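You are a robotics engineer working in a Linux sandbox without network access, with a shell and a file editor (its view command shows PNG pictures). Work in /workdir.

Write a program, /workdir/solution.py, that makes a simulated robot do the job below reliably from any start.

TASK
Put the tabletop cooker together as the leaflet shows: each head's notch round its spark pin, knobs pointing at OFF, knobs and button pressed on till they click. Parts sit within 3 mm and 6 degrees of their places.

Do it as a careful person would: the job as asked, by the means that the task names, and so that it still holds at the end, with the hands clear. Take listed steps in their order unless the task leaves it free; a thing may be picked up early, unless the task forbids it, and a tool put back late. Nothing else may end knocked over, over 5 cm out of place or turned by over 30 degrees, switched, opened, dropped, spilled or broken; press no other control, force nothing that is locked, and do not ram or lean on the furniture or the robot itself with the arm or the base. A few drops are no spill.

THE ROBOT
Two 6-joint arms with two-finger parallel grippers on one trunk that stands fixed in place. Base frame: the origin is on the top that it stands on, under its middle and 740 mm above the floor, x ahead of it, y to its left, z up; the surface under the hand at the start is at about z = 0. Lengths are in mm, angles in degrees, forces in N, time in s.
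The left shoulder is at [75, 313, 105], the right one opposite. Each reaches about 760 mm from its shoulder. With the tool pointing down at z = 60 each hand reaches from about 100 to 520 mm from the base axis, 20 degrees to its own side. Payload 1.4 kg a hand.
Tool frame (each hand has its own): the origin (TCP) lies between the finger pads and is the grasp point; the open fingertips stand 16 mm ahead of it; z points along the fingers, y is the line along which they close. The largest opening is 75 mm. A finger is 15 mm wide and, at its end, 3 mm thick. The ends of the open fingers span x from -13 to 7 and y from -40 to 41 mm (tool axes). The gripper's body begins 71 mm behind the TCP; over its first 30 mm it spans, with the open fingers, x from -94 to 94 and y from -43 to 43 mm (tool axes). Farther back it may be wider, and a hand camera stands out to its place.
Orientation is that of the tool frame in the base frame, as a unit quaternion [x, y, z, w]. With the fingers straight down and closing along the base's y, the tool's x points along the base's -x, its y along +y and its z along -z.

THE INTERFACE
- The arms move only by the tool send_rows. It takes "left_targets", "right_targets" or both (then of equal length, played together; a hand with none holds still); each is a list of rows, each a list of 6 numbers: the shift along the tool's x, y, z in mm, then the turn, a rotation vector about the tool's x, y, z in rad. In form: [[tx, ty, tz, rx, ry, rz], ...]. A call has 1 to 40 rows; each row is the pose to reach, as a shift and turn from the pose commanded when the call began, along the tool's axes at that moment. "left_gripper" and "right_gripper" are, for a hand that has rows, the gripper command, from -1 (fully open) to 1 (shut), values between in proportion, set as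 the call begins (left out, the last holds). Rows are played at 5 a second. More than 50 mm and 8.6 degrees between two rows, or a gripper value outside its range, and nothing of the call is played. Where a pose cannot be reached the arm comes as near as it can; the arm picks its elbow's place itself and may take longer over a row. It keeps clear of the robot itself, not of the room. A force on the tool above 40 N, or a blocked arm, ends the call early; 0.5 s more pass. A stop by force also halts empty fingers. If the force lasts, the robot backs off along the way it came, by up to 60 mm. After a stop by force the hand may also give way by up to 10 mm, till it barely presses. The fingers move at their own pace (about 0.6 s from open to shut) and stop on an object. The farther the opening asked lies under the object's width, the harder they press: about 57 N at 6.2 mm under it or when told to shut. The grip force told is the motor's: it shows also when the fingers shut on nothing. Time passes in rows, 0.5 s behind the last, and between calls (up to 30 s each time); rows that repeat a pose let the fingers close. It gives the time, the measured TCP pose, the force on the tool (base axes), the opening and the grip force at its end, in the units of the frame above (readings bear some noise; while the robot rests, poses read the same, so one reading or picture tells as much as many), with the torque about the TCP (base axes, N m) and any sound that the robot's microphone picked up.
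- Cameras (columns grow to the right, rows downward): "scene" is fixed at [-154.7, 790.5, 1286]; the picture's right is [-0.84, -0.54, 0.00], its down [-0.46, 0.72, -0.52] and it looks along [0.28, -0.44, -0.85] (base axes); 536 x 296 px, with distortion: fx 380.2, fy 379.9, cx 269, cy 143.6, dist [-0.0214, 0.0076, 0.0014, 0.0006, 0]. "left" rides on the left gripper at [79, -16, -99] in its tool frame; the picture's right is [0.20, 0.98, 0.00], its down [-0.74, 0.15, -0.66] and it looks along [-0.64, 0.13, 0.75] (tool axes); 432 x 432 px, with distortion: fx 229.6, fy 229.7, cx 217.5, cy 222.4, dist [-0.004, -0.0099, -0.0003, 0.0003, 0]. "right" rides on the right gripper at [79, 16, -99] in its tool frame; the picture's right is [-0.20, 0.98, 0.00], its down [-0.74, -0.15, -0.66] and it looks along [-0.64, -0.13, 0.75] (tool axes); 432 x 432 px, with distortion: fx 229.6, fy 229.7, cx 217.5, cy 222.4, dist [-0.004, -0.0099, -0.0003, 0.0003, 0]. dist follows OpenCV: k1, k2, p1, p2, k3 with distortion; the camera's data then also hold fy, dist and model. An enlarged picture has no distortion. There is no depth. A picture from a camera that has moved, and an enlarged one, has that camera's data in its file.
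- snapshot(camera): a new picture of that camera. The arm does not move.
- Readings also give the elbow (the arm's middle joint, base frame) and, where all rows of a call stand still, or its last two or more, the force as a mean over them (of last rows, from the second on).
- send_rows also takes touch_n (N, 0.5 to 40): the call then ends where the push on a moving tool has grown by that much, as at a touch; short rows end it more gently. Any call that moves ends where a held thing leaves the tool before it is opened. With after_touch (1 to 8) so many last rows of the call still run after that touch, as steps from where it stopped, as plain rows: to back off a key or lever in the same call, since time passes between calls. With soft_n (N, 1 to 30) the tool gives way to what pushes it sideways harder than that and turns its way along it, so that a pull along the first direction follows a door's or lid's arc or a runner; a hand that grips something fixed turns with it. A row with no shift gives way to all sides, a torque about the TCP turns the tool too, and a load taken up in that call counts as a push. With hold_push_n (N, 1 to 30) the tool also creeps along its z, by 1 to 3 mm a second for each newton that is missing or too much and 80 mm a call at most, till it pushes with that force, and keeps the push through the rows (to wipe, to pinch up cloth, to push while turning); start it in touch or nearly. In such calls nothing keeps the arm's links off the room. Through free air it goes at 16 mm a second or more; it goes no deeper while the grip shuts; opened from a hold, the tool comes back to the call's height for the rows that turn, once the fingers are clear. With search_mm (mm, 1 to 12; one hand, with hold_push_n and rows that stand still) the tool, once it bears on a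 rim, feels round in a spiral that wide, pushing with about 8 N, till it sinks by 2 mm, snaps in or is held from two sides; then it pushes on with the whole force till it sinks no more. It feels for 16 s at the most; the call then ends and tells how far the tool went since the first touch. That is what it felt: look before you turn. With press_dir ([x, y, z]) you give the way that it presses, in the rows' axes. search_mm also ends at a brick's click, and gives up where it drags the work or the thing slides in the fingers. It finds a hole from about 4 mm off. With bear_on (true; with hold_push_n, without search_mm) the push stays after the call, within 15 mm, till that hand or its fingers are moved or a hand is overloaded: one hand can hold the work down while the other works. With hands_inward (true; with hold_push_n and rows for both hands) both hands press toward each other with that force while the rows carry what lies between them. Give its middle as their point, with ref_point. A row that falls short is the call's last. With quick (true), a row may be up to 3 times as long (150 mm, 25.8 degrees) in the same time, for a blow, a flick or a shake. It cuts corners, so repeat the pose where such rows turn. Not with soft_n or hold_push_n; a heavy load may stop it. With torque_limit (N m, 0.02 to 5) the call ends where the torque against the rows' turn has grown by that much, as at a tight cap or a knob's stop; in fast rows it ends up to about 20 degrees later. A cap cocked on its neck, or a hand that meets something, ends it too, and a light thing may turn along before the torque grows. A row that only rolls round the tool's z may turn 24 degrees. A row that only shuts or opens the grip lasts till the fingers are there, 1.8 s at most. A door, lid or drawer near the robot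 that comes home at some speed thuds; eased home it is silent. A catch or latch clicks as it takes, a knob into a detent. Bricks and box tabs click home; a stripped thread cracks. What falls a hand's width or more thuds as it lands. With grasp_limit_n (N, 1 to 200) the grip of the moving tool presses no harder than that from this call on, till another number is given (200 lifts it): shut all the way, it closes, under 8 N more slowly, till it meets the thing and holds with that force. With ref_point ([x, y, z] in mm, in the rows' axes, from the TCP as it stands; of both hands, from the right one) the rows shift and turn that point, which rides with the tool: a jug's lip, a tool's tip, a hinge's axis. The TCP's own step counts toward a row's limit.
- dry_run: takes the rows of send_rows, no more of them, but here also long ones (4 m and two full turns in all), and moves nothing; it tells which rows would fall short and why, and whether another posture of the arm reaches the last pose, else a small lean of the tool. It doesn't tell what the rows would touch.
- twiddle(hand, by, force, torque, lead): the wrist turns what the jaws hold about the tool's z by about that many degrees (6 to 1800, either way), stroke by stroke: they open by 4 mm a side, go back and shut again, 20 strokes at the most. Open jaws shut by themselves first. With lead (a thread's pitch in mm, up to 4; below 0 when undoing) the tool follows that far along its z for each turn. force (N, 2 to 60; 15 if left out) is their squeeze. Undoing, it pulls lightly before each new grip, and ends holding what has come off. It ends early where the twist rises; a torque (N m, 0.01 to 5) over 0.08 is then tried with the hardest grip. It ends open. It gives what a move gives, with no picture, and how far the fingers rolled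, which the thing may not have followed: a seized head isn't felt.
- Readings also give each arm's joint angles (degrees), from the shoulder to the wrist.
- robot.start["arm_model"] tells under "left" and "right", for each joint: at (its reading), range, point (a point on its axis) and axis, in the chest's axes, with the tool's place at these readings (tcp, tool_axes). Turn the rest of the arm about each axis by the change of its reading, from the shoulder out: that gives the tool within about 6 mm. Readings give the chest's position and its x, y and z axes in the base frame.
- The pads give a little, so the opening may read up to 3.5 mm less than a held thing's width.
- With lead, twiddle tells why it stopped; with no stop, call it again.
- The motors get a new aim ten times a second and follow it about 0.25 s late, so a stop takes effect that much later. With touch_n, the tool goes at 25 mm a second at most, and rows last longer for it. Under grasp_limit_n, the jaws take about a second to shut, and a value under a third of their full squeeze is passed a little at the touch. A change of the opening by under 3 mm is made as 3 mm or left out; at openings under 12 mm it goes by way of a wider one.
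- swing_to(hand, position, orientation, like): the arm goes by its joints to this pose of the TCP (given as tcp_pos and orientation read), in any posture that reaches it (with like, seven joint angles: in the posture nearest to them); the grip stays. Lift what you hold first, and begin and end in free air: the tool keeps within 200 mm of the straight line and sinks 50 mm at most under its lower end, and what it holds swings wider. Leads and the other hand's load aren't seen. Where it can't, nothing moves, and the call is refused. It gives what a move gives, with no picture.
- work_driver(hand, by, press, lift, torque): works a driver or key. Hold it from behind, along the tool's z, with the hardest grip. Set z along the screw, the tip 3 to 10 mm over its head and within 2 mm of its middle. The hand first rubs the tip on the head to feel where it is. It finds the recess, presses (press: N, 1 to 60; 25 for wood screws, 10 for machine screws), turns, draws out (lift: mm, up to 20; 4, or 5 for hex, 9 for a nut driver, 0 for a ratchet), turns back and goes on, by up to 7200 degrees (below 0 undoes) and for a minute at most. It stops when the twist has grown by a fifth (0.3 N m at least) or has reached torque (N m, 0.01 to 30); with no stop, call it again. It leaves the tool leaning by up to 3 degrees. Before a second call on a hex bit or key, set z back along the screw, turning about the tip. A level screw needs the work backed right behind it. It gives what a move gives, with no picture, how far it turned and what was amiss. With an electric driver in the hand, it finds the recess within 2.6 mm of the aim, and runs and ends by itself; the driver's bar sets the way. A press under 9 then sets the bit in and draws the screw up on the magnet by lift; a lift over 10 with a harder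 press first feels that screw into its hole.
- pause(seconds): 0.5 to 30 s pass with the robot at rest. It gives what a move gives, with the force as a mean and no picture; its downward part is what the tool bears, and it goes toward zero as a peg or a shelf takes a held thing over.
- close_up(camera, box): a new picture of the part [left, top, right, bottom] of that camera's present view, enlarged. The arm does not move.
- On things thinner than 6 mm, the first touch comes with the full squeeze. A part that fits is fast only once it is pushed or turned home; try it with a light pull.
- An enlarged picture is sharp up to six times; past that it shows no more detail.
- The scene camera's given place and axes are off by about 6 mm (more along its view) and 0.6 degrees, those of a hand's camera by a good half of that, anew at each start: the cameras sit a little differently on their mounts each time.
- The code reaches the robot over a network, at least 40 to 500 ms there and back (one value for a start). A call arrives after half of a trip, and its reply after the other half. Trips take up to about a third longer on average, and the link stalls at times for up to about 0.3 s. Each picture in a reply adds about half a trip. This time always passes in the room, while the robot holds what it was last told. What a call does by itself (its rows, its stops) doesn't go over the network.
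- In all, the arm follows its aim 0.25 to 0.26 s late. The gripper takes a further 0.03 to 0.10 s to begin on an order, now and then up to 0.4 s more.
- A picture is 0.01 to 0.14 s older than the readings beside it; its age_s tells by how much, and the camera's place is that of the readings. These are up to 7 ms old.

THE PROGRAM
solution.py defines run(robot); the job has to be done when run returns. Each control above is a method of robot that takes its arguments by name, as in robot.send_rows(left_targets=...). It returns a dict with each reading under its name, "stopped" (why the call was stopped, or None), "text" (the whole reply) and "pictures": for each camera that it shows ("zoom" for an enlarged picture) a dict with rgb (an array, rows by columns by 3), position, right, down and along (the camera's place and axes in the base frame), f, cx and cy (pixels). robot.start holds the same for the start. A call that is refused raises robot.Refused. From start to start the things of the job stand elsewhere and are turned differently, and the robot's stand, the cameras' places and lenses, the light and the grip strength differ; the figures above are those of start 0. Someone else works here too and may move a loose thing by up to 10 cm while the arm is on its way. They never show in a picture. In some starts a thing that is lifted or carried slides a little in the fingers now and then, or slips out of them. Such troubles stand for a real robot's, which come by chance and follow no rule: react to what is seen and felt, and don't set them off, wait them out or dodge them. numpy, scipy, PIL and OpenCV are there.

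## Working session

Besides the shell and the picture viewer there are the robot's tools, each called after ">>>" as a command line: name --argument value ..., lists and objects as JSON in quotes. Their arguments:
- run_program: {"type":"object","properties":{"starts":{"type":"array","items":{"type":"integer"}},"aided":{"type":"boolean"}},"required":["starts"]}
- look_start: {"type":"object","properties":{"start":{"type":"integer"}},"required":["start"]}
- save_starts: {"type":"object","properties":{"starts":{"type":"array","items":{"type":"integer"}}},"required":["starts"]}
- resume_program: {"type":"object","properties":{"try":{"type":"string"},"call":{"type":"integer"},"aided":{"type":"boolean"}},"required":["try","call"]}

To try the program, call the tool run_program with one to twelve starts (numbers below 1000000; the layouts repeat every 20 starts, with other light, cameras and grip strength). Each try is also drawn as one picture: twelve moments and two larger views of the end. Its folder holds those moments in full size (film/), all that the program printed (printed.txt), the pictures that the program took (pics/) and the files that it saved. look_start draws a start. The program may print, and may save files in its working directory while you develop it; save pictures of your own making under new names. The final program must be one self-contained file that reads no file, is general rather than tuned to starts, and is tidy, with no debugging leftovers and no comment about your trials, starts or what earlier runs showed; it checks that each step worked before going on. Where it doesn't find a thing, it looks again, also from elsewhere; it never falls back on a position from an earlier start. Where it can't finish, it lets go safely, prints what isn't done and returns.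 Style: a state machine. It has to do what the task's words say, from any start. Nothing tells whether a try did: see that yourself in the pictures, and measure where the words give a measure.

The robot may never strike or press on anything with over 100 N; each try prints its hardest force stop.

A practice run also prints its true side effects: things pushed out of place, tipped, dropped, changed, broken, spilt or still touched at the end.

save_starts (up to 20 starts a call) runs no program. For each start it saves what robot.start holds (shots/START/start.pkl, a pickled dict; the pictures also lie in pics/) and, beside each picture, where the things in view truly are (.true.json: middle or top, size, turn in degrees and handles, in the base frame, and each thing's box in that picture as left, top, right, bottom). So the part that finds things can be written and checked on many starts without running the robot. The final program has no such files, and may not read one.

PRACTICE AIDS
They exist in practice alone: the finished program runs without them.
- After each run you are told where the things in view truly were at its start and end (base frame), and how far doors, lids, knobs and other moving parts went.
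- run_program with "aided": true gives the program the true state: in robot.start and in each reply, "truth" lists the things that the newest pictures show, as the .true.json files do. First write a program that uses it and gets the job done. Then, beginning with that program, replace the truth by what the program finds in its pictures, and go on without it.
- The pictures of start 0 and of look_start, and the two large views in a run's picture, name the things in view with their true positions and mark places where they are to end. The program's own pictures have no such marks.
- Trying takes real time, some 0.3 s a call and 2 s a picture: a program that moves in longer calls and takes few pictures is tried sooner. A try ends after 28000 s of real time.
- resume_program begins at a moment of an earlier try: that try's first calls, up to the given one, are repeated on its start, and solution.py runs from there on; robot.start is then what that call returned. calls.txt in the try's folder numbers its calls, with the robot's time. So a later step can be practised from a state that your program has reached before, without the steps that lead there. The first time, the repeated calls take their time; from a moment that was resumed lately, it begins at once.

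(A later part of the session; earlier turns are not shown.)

View /workdir/dev/m.png

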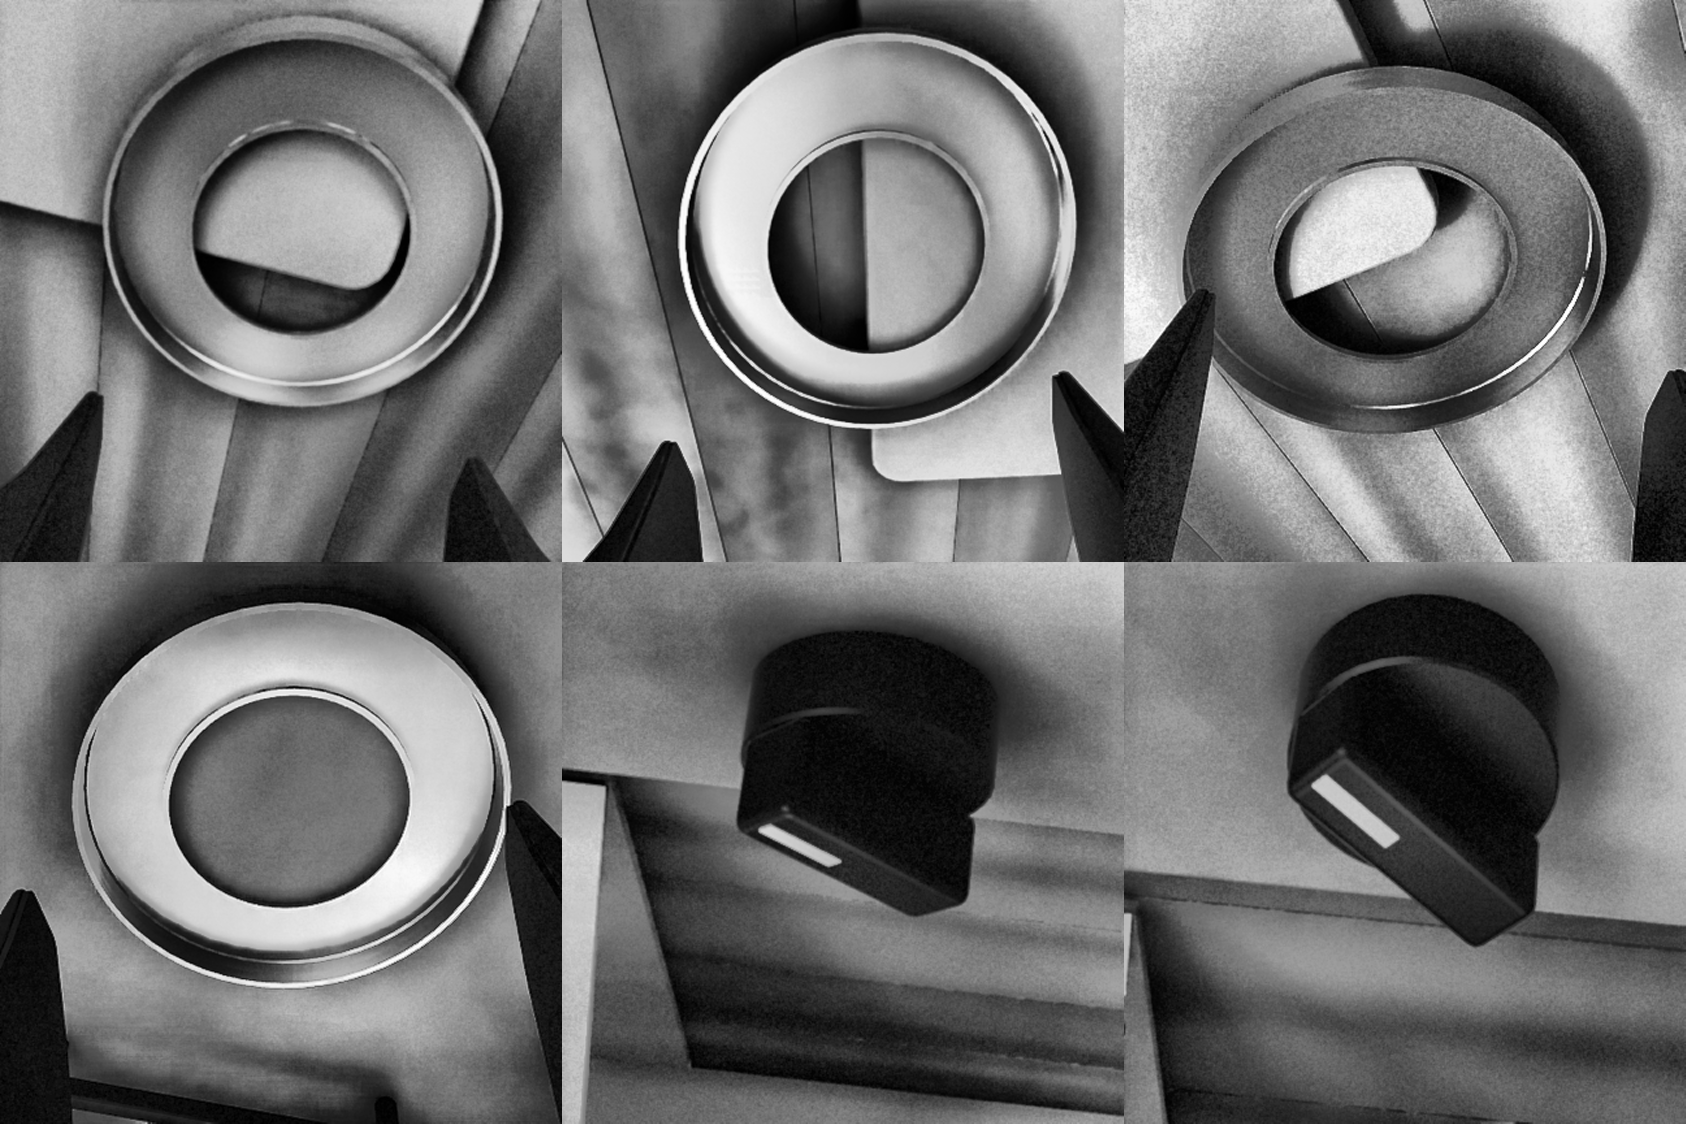

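```bash
cd /workdir; ls -la . src dev runs; wc -l src/* dev/*.py
```

```text
.:
total 40
drwxr-xr-x  8 agent agent 4096 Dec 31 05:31 .
drwxr-xr-x 22 root  root  4096 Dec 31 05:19 ..
drwxr-xr-x  2 agent agent 4096 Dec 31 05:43 dev
drwxr-xr-x  2 agent agent 4096 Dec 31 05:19 pics
drwxr-xr-x  8 agent agent 4096 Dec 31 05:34 runs
drwxr-xr-x 22 agent agent 4096 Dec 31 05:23 shots
-rw-r--r--  1 agent agent 5822 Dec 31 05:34 solution.py
drwxr-xr-x  2 agent agent 4096 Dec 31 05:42 src
drwxr-xr-x  3 agent agent 4096 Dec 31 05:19 start0

dev:
total 5948
drwxr-xr-x 2 agent agent    4096 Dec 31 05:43 .
drwxr-xr-x 8 agent agent    4096 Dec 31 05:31 ..
-rw-r--r-- 1 agent agent     355 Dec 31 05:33 an1.py
-rw-r--r-- 1 agent agent     686 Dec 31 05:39 an2.py
-rw-r--r-- 1 agent agent    1253 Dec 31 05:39 an3.py
-rw-r--r-- 1 agent agent    3279 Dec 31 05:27 base0.py
-rw-r--r-- 1 agent agent   17055 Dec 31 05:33 ck.pkl
-rw-r--r-- 1 agent agent     439 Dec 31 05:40 fing.pkl
-rw-r--r-- 1 agent agent    3230 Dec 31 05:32 fit_cooker.py
-rw-r--r-- 1 agent agent    2772 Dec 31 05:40 fit_finger.py
-rw-r--r-- 1 agent agent    3246 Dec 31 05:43 fit_parts.py
-rw-r--r-- 1 agent agent    5890 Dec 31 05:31 fitlab.py
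-rw-r--r-- 1 agent agent     385 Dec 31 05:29 lg.py
-rw-r--r-- 1 agent agent 2830544 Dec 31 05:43 m.png
-rw-r--r-- 1 agent agent     820 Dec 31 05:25 mont.py
-rw-r--r-- 1 agent agent     903 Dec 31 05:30 rect.py
-rw-r--r-- 1 agent agent 3173389 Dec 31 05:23 scenes_a.png

runs:
total 32
drwxr-xr-x 8 agent agent 4096 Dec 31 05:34 .
drwxr-xr-x 8 agent agent 4096 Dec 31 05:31 ..
drwxr-xr-x 4 agent agent 4096 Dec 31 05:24 002_start1
drwxr-xr-x 4 agent agent 4096 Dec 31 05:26 003_start1
drwxr-xr-x 4 agent agent 4096 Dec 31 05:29 004_start1
drwxr-xr-x 4 agent agent 4096 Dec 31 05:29 004_start4
drwxr-xr-x 4 agent agent 4096 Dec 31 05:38 005_start19
drwxr-xr-x 4 agent agent 4096 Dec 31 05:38 005_start2

src:
total 32
drwxr-xr-x 2 agent agent  4096 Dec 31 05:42 .
drwxr-xr-x 8 agent agent  4096 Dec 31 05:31 ..
-rw-r--r-- 1 agent agent  1838 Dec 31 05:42 a_geom.py
-rw-r--r-- 1 agent agent  5408 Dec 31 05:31 b_solids.py
-rw-r--r-- 1 agent agent 10066 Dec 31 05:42 d_vision.py
   80 src/a_geom.py
  121 src/b_solids.py
  173 src/d_vision.py
    6 dev/an1.py
   14 dev/an2.py
   19 dev/an3.py
   64 dev/base0.py
   43 dev/fit_cooker.py
   51 dev/fit_finger.py
   43 dev/fit_parts.py
   95 dev/fitlab.py
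    8 dev/lg.py
   16 dev/mont.py
   15 dev/rect.py
  748 total
```

```bash
cd /workdir; cat src/a_geom.py src/b_solids.py
```

```text
import collections
import itertools

import cv2
import numpy as np
from scipy.spatial import ConvexHull
from scipy.spatial.transform import Rotation

cv2.setNumThreads(1)

# ---------------------------------------------------------------- geometry
# Poses are 4 x 4 matrices in mm; angles are degrees, rotation vectors radians.

UP = np.array([0.0, 0.0, 1.0])
norm = np.linalg.norm


def pose(rot=None, at=(0, 0, 0)):
    m = np.eye(4)
    if rot is not None:
        m[:3, :3] = rot
    m[:3, 3] = at
    return m


def shift(x=0.0, y=0.0, z=0.0):
    return pose(at=(x, y, z))


def rot_of(vec):
    return cv2.Rodrigues(np.array(vec, float))[0]


def vec_of(rot):
    return Rotation.from_matrix(rot[:3, :3]).as_rotvec()


def turn(axis, degrees):
    return pose(rot_of(np.eye(3)["xyz".index(axis)] * np.radians(degrees)))


def inv(m):
    return pose(m[:3, :3].T, -m[:3, :3].T @ m[:3, 3])


def apply(m, points):
    return np.asarray(points, float) @ m[:3, :3].T + m[:3, 3]


def unit(v):
    return v / np.maximum(norm(v, axis=-1, keepdims=True), 1e-9)


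def nudge(m, step):
    """The pose m shifted by step[:3] and turned by step[3:] about its own origin (outer axes)."""
    return pose(rot_of(step[3:]) @ m[:3, :3], m[:3, 3] + step[:3])


def between(a, b):
    """The step that nudges pose a to pose b."""
    return np.r_[b[:3, 3] - a[:3, 3], vec_of(b[:3, :3] @ a[:3, :3].T)]


def yaw_of(m):
    return np.degrees(np.arctan2(m[1, 0] - m[0, 1], m[0, 0] + m[1, 1]))


def tilt_of(m):
    return np.degrees(np.arccos(np.clip(m[2, 2], -1, 1)))


def wrap(degrees, period=360.0):
    return (degrees + period / 2) % period - period / 2


def spread(mm, degrees):
    """Six standard deviations of a pose; each argument is one number or one for each axis."""
    return np.r_[np.ones(3) * mm, np.radians(np.ones(3) * degrees)]


# ---------------------------------------------------------------- solids
# A solid lists points and tangents on its edges, and tells how far rays go before they meet it.


def segments(ends, pitch):
    points, tangents = [], []
    for a, b in np.array(ends, float):
        n = max(2, int(round(norm(b - a) / pitch)))
        points.append(a + (b - a) * ((np.arange(n) + 0.5) / n)[:, None])
        tangents.append(np.tile(unit(b - a), (n, 1)))
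    return np.vstack(points), np.vstack(tangents)


class Lathe:
    """A body of revolution about an upright axis; the profile lists (radius, height)."""

    def __init__(self, profile, at=(0, 0), count=48, dark=False, plain=(), notch=None):
        self.profile, self.at, self.dark = np.array(profile, float), np.r_[at, 0.0], dark
        angle = (np.arange(count) + 0.5) * 2 * np.pi / count
        ring = np.c_[np.cos(angle), np.sin(angle), 0 * angle]
        rims = [(r, z) for i, (r, z) in enumerate(self.profile) if r > 0 and i not in plain]
        points = np.vstack([ring * r + UP * z for r, z in rims])
        keep = np.ones(len(points), bool)
        if notch:
            keep = (points[:, 0] < notch[0]) | (abs(points[:, 1]) > notch[1])
        self.points = points[keep] + self.at
        self.tangents = np.tile(np.cross(UP, ring), (len(rims), 1))[keep]
        self.walls = [(a[0], a[1], b[1]) for a, b in zip(self.profile, self.profile[1:])
                      if a[0] == b[0] > 0 and b[1] - a[1] > 3.2]
        low, high = self.profile[:, 1].min(), self.profile[:, 1].max()
        self.middle = self.at + UP * (low + high) / 2
        self.radius = np.hypot(self.profile[:, 0].max(), (high - low) / 2)

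    def edges(self, eye):
        points, tangents = [self.points], [self.tangents]
        x, y, _ = eye - self.at
        for (r, low, high), side in itertools.product(self.walls, (-1, 1)):
            angle = np.arctan2(y, x) + side * np.arccos(min(1.0, r / max(np.hypot(x, y), 1e-6)))
            foot = self.at + [r * np.cos(angle), r * np.sin(angle), 0]
            points.append(foot + np.outer(low + (high - low) * np.array([0.2, 0.5, 0.8]), UP))
            tangents.append(np.tile(UP, (3, 1)))
        return np.vstack(points), np.vstack(tangents)

    def hit(self, eye, rays):
        o = eye - self.at
        (r0, z0), (r1, z1) = self.profile[:-1].T[:, :, None], self.profile[1:].T[:, :, None]
        dd, od, oo = (rays[:, :2] ** 2).sum(1), rays[:, :2] @ o[:2], o[:2] @ o[:2]
        dz, flat = rays[:, 2], z0 == z1
        with np.errstate(all="ignore"):
            t = (z0 - o[2]) / dz
            r = np.sqrt(oo + t * (2 * od + t * dd))
            best = np.where(flat & ((r - r0) * (r - r1) <= 0) & (t > 0), t, np.inf)
            slope = (r1 - r0) / (z1 - z0)
            base = r0 + slope * (o[2] - z0)
            a, b, c = dd - (slope * dz) ** 2, od - base * slope * dz, oo - base ** 2
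            root = np.sqrt(b * b - a * c)
            for t in ((-b - root) / a, (-b + root) / a):
                z = o[2] + t * dz
                best = np.where(((z - z0) * (z - z1) <= 0) & (t > 0) & (t < best), t, best)
        return best.min(0)


class Block:
    """A convex body, given by its corners."""

    def __init__(self, corners, pitch=4.0, dark=False):
        self.corners, self.dark = np.array(corners, float), dark
        hull = ConvexHull(self.corners)
        self.planes = np.unique(hull.equations.round(6), axis=0)
        ends = sorted({tuple(sorted(set(hull.simplices[i]) & set(hull.simplices[j])))
                       for i, near in enumerate(hull.neighbors) for j in near
                       if hull.equations[i, :3] @ hull.equations[j, :3] < 0.9999})
        self.points, self.tangents = segments(self.corners[np.array(ends)], pitch)
        self.middle = self.corners.mean(0)
        self.radius = norm(self.corners - self.middle, axis=1).max()

    def edges(self, eye):
        return self.points, self.tangents

    def hit(self, eye, rays):
        along = self.planes[:, :3] @ rays.T
        with np.errstate(all="ignore"):
            t = -(self.planes[:, :3] @ eye + self.planes[:, 3])[:, None] / along
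        enter = np.where(along < 0, t, 0).max(0)
        leave = np.where(along >= 0, t, np.inf).min(0)
        return np.where(enter < leave, enter, np.inf)


class Lines:
    """Edges drawn on another solid."""

    def __init__(self, ends, pitch):
        self.points, self.tangents = segments(ends, pitch)
        self.dark, self.middle, self.radius = False, self.points.mean(0), 0.0

    def edges(self, eye):
        return self.points, self.tangents

    def hit(self, eye, rays):
        return np.full(len(rays), np.inf)


def box(xs, ys, zs, yaw=0.0, bevel=0.0, **style):
    corners = np.array(list(itertools.product(xs, ys, zs)), float)
    if bevel:
        inward = np.sign(corners.mean(0) - corners) * bevel
        corners = np.vstack([corners + inward * (1 - axis) for axis in np.eye(3)])
    return Block(apply(turn("z", yaw), corners), **style)


def first_hit(solids, eye, rays):
    """How far each unit ray from the eye goes before it meets one of the solids."""
    best = np.full(len(rays), np.inf)
    for solid in solids:
        to = solid.middle - eye
        near = np.flatnonzero(to @ to - (rays @ to) ** 2 < solid.radius ** 2)
        if len(near):
            best[near] = np.minimum(best[near], solid.hit(eye, rays[near]))
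    return best
```

```bash
cd /workdir; cat src/d_vision.py dev/base0.py
```

```text
# ---------------------------------------------------------------- fitting models to pictures


class View:
    """A picture, the pose of its camera, and the pixels that the camera's own hand covers."""

    def __init__(self, picture, camera, own=()):
        self.rgb, self.camera = picture["rgb"], camera
        self.focal = np.array([picture["f"], picture.get("fy", picture["f"])])
        self.centre = np.array([picture["cx"], picture["cy"]]) - 0.5
        self.dist = picture.get("dist")
        self.size = np.array(self.rgb.shape[1::-1])
        self.tone = cv2.GaussianBlur(self.rgb.astype(np.float32), (0, 0), 0.7)
        self.grain = max(0.5, float(np.median(norm(self.tone[2:] - self.tone[:-2], axis=2))) / 4)
        covered = np.zeros(self.rgb.shape[:2], np.uint8)
        for corners in own:
            outline = cv2.convexHull(self.project(corners).round().astype(np.int32))
            cv2.fillConvexPoly(covered, outline, 1)
        rim = 2 * int(2 + self.focal[0] / 200) + 1
        self.covered = cv2.dilate(covered, np.ones((rim, rim), np.uint8)) > 0

    def project(self, points):
        p = (np.asarray(points, float) - self.camera[:3, 3]) @ self.camera[:3, :3]
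        xy = p[..., :2] / np.maximum(p[..., 2:], 1.0)
        if self.dist is not None:
            k1, k2, p1, p2 = self.dist[:4]
            x, y = xy[..., 0], xy[..., 1]
            r2 = np.minimum(x * x + y * y, 2.5)
            xy = xy * (1 + k1 * r2 + k2 * r2 * r2)[..., None] + np.stack(
                [2 * p1 * x * y + p2 * (r2 + 2 * x * x), p1 * (r2 + 2 * y * y) + 2 * p2 * x * y], -1)
        return xy * self.focal + self.centre

    def shows(self, uv):
        inside = ((uv > 3) & (uv < self.size - 4)).all(-1)
        at = np.clip(uv, 0, self.size - 1).astype(int)
        return inside & ~self.covered[at[..., 1], at[..., 0]]

    def colours(self, uv):
        uv = np.clip(uv, -1, self.size).astype(np.float32)
        return cv2.remap(self.tone, uv[..., 0], uv[..., 1], cv2.INTER_CUBIC,
                         borderMode=cv2.BORDER_REPLICATE).reshape(uv.shape[:-1] + (3,))

    def scale(self, point):
        """Pixels to the mm at a point."""
        return self.focal[0] / max((point - self.camera[:3, 3]) @ self.camera[:3, 2], 20.0)


class Outline:
    """The edge points of a model that a view should show. Of dark solids, only the silhouette."""

    def __init__(self, view, solids, where, others=()):
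        eye = apply(inv(where), view.camera[:3, 3])
        edges = [solid.edges(eye) for solid in solids]
        points, tangents = (np.vstack(part) for part in zip(*edges))
        dark = np.concatenate([np.full(len(e[0]), s.dark) for e, s in zip(edges, solids)])
        keep = view.shows(view.project(apply(where, points)))
        points, tangents, dark = points[keep], tangents[keep], dark[keep]

        reach = norm(points - eye, axis=1)
        side = unit(np.cross(points - eye, tangents))
        rays = [unit(points - eye + side * s) for s in (0.04, -0.04)]
        black = [first_hit([s for s in solids if s.dark], eye, r) for r in rays]
        light = [first_hit([s for s in solids if not s.dark], eye, r) for r in rays]
        keep = np.minimum(black, light).max(0) > reach - 0.4
        keep &= ~dark | (np.isinf(black[0]) != np.isinf(black[1]))
        side[np.isinf(black[1])] *= -1
        for (blockers, at), aside in itertools.product(others, (-1.5, 1.5)):
            to = inv(at) @ where
            origin = apply(to, eye)
            rays = unit(apply(to, points + side * aside) - origin)
            black = first_hit([s for s in blockers if s.dark], origin, rays)
            light = first_hit([s for s in blockers if not s.dark], origin, rays)
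            keep &= (np.minimum(black, light) > reach - 3) & (~dark | np.isinf(black))

        self.view, self.points, self.dark = view, points[keep], dark[keep]
        self.uv = view.project(apply(where, self.points))
        along = unit(view.project(apply(where, self.points + 0.1 * tangents[keep])) - self.uv)
        outward = view.project(apply(where, self.points + 0.1 * side[keep])) - self.uv
        self.normals = np.c_[along[:, 1], -along[:, 0]]
        self.normals *= np.sign((outward * self.normals).sum(1))[:, None]

    def crossings(self, reach, most=6):
        """For each point, where edges cross its normal within the reach, and how clear they are."""
        steps = np.arange(-int(reach + 3), int(reach + 3) + 0.1, 0.5)
        line = self.uv[:, None] + self.normals[:, None] * steps[:, None]
        along = np.c_[-self.normals[:, 1], self.normals[:, 0]][:, None]
        profile = sum(self.view.colours(line + along * k) for k in (-2.4, -0.8, 0.8, 2.4)) / 4
        slope = profile[:, 2:] - profile[:, :-2]
        slope = np.where(self.dark[:, None], np.maximum(slope.mean(2), 0), norm(slope, axis=2) / 1.73)
        before, peak, after = slope[:, :-2], slope[:, 1:-1], slope[:, 2:]
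        place = steps[2:-2] + 0.25 * (before - after) / np.minimum(before - 2 * peak + after, -1e-6)
        peak = np.where((peak > before) & (peak >= after), peak, 0)
        order = np.argsort(-peak, axis=1)[:, :most]
        peak, place = np.take_along_axis(peak, order, 1), np.take_along_axis(place, order, 1)
        faint = np.maximum(3 * self.view.grain, peak[:, :1] * np.where(self.dark, 0.3, 0.06)[:, None])
        return np.where(peak > 0, place, 0), peak ** 2 / (peak ** 2 + faint ** 2)

    def best_slide(self, reach):
        """The shift in pixels, within the reach, that lays the outline best on the picture's edges."""
        shrink = max(1.0, reach / 22)
        span = int(np.ceil(reach / shrink))
        small = cv2.resize(self.view.tone, None, fx=1 / shrink, fy=1 / shrink, interpolation=cv2.INTER_AREA)
        small = np.log(cv2.GaussianBlur(small, (0, 0), 0.9) + 15)
        free = cv2.resize(1 - self.view.covered.astype(np.uint8), small.shape[1::-1], interpolation=cv2.INTER_NEAREST)
        free = cv2.erode(free, np.ones((3, 3), np.uint8))[..., None]
        gx, gy = (np.pad(cv2.Sobel(small, -1, *order) * free / 8, ((span, span + 2), (span, span + 2), (0, 0)))
                  for order in ((1, 0), (0, 1)))
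        total = np.zeros((2 * span + 1, 2 * span + 1))
        stride = 1 + len(self.uv) // 250
        for (u, v), normal, dark in zip(((self.uv[::stride] + 0.5) / shrink).astype(int),
                                        self.normals[::stride], self.dark[::stride]):
            window = np.s_[v:v + 2 * span + 1, u:u + 2 * span + 1]
            across = gx[window] * normal[0] + gy[window] * normal[1]
            along = abs(gx[window] * normal[1] - gy[window] * normal[0]).mean(2)
            across = across.mean(2) if dark else abs(across).mean(2)
            total += across / (abs(across) + 2 * along + (0.1 if dark else 0.03))
        v, u = np.unravel_index(total.argmax(), total.shape)
        return np.array([u - span, v - span]) * shrink


Fit = collections.namedtuple("Fit", "pose support count doubt")


def slide(view, solids, where, reach, others=()):
    """The pose shifted across the view, by at most reach mm, to where the model matches best."""
    outline = Outline(view, solids, where, others)
    if len(outline.uv) < 10:
        return where
    scale = view.scale(apply(where, outline.points.mean(0)))
    return shift(*view.camera[:3, :2] @ outline.best_slide(reach * scale) / scale) @ where


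def fit(views, solids, start, leeway, others=(), prior=None, blur=(2.5, 1.0, 0.4)):
    """Refine a model's pose against the edges in the views.

    leeway gives the standard deviations about the prior pose. Each round scatters many guesses by
    its blur (mm), pulls each onto the nearest edges and keeps the best. The result tells the share
    of the outline that lies on edges (support), its number of points and the pose's covariance.
    """
    result = Fit(start, 0.0, 0, np.diag(leeway ** 2))
    prior, stiffness = start if prior is None else prior, np.diag(leeway ** -2.0)
    scatter = np.random.default_rng(0).normal(size=(40, 6)) * np.linspace(0, 0.7, 40)[:, None]
    for mm in blur:
        where, rows = result.pose, []
        for view in views:
            outline = Outline(view, solids, where, others)
            if len(outline.uv) >= 6:
                scale = view.scale(apply(where, outline.points.mean(0)))
                fine = max(0.55, 0.11 * scale)
                place, clear = outline.crossings(3 * mm * scale)
                moved = [view.project(apply(nudge(where, step), outline.points)) for step in np.eye(6) * 1e-4]
                jacobian = ((moved - outline.uv) * outline.normals).sum(2).T / 1e-4
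                rows.append((jacobian / fine, place / fine, clear, np.full(len(place), max(1.0, mm * scale / fine))))
        if not rows:
            return result._replace(support=0.0, count=0)
        jacobian, place, clear, coarse = (np.concatenate(part) for part in zip(*rows))
        place, clear, back = place.T.astype(np.float32), clear.T.astype(np.float32), between(where, prior)
        products = (jacobian[:, :, None] * jacobian[:, None]).reshape(-1, 36)
        reach = np.linalg.inv((coarse ** -2 @ products).reshape(6, 6) / len(coarse) + stiffness / 2)
        steps = scatter @ np.linalg.cholesky((reach + reach.T) / 2).T
        for share in (0.6, 0.45, 0.3, 0.2, 0.12, 0.0, 0.0):
            width = np.maximum(1.2, share * coarse).astype(np.float32)
            miss = (place[:, None] - (steps @ jacobian.T).astype(np.float32)) / width
            weight = clear[:, None] / (1 + miss * miss) ** 2 / width ** 2
            hessian = (weight.sum(0) @ products).reshape(-1, 6, 6) + stiffness
            pull = (weight * place[:, None]).sum(0) @ jacobian + stiffness @ back
            steps = np.linalg.solve(hessian, pull[..., None])[..., 0]
        hits = (clear[:, None] / (1 + (miss / 1.2) ** 4)).max(0).sum(1)
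        best = np.argmax(hits - (((steps - back) / leeway) ** 2).sum(1))
        result = Fit(nudge(where, steps[best]), hits[best] / len(coarse), len(coarse), np.linalg.inv(hessian[best]))
    return result


import numpy as np, cv2, pickle, time
from scipy.spatial.transform import Rotation as Rot
def rv(v): return Rot.from_rotvec(v).as_matrix()
def logr(R): return Rot.from_matrix(R).as_rotvec()
def rz(d): return rv([0,0,np.radians(d)])
def ry(d): return rv([0,np.radians(d),0])
def rx(d): return rv([np.radians(d),0,0])
def T(R=np.eye(3),p=(0,0,0)):
    M=np.eye(4); M[:3,:3]=R; M[:3,3]=p; return M
inv=np.linalg.inv
DOWN=np.diag([-1.,1,-1])
def down(yaw=0,pitch=0,roll=0):
    "pitch>0: fingers lean outward"
    return rz(yaw)@ry(-pitch)@rx(roll)@DOWN
class Kin:
    def __init__(s,m,chest):
        u=[0,1,3,4,5,6]
        s.at=np.array(m['at'])[u]; s.rng=np.array(m['range'])[u]; s.pt=np.array(m['point'])[u]+chest; s.ax=np.array(m['axis'])[u]
        s.ax/=np.linalg.norm(s.ax,axis=1)[:,None]
        s.T0=T(Rot.from_matrix(np.array(m['tool_axes']).T).as_matrix(),np.array(m['tcp'])+chest)
    def fk(s,q,jac=False):
        M=np.eye(4); A=[];P=[]
        Rs=Rot.from_rotvec(s.ax*np.radians(q-s.at)[:,None]).as_matrix()
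        for R,a,p in zip(Rs,s.ax,s.pt):
            A.append(M[:3,:3]@a); P.append(M[:3,:3]@p+M[:3,3])
            M=M@T(R,p-R@p)
        M=M@s.T0
        if not jac: return M
        A=np.array(A);P=np.array(P)
        return M,np.vstack([np.cross(A,M[:3,3]-P).T,A.T])
    def ik(s,G,q):
        q=np.array(q,float); w=np.array([1,1,1,200,200,200.])
        for i in range(40):
            M,J=s.fk(q,True)
            e=np.r_[G[:3,3]-M[:3,3],logr(G[:3,:3]@M[:3,:3].T)]*w
            if np.linalg.norm(e)<0.02: break
            J=J*w[:,None]
            d=np.degrees(np.linalg.solve(J.T@J+np.eye(6)*20,J.T@e)); q+=d*min(1,25/np.abs(d).max())
        return q,(min((q-s.rng[:,0]).min(),(s.rng[:,1]-q).min()) if np.linalg.norm(e)<0.5 else -99)
class Hand:
    def __init__(s,robot,n):
        s.r=robot; s.n=n; s.kin=Kin(robot.start['arm_model'][n],np.array([0,0,105.])); s.read(robot.start); s.log=[]
    def read(s,r):
        n=s.n; s.T=T(Rot.from_quat(r[n+'_orientation']).as_matrix(),r[n+'_tcp_pos']); s.q=np.array(r[n+'_joint angles'])[[0,1,3,4,5,6]]
        s.w=r[n+'_gripper_width']; s.F=np.array(r.get(n+'_mean force',r[n+'_contact_force'])); s.last=r
    def rows(s,rows,grip=None,**k):
        k[s.n+'_targets']=[[float(x) for x in r] for r in rows]
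        if grip is not None: k[s.n+'_gripper']=float(np.clip(1-grip/37.5,-1,1))
        r=s.r.send_rows(**k); s.read(r)
        if r['stopped']: print('STOP',r['stopped'])
        return r
    def move(s,G,step=35,hold=0,**k):
        D=inv(s.T)@G; d=np.r_[D[:3,3],logr(D[:3,:3])]
        n=int(max(1,np.ceil(np.linalg.norm(d[:3])/step),np.ceil(np.degrees(np.linalg.norm(d[3:]))/8)))
        return s.rows([d*(i+1)/n for i in range(n)]+[d]*hold,**k)
    def snap(s,tag,P=None,zoom=None,uv=None):
        if zoom is None: p=s.r.snapshot(camera=s.n)['pictures'][s.n]; s.pic=p
        else:
            if uv is None:
                p=s.pic; d=np.array(P)-p['position']; z=d@p['along']; uv=p['cx']+p['f']*(d@p['right'])/z, p['cy']+p['f']*(d@p['down'])/z
            h=216/zoom; u,v=np.clip(uv,h,432-h)
            p=s.r.close_up(camera=s.n,box=[int(u-h),int(v-h),int(u+h),int(v+h)])['pictures']['zoom']
        s.log.append(dict(p,tag=tag,hand=s.n,T=s.T.copy(),q=s.q.copy(),w=s.w))
        return p
```

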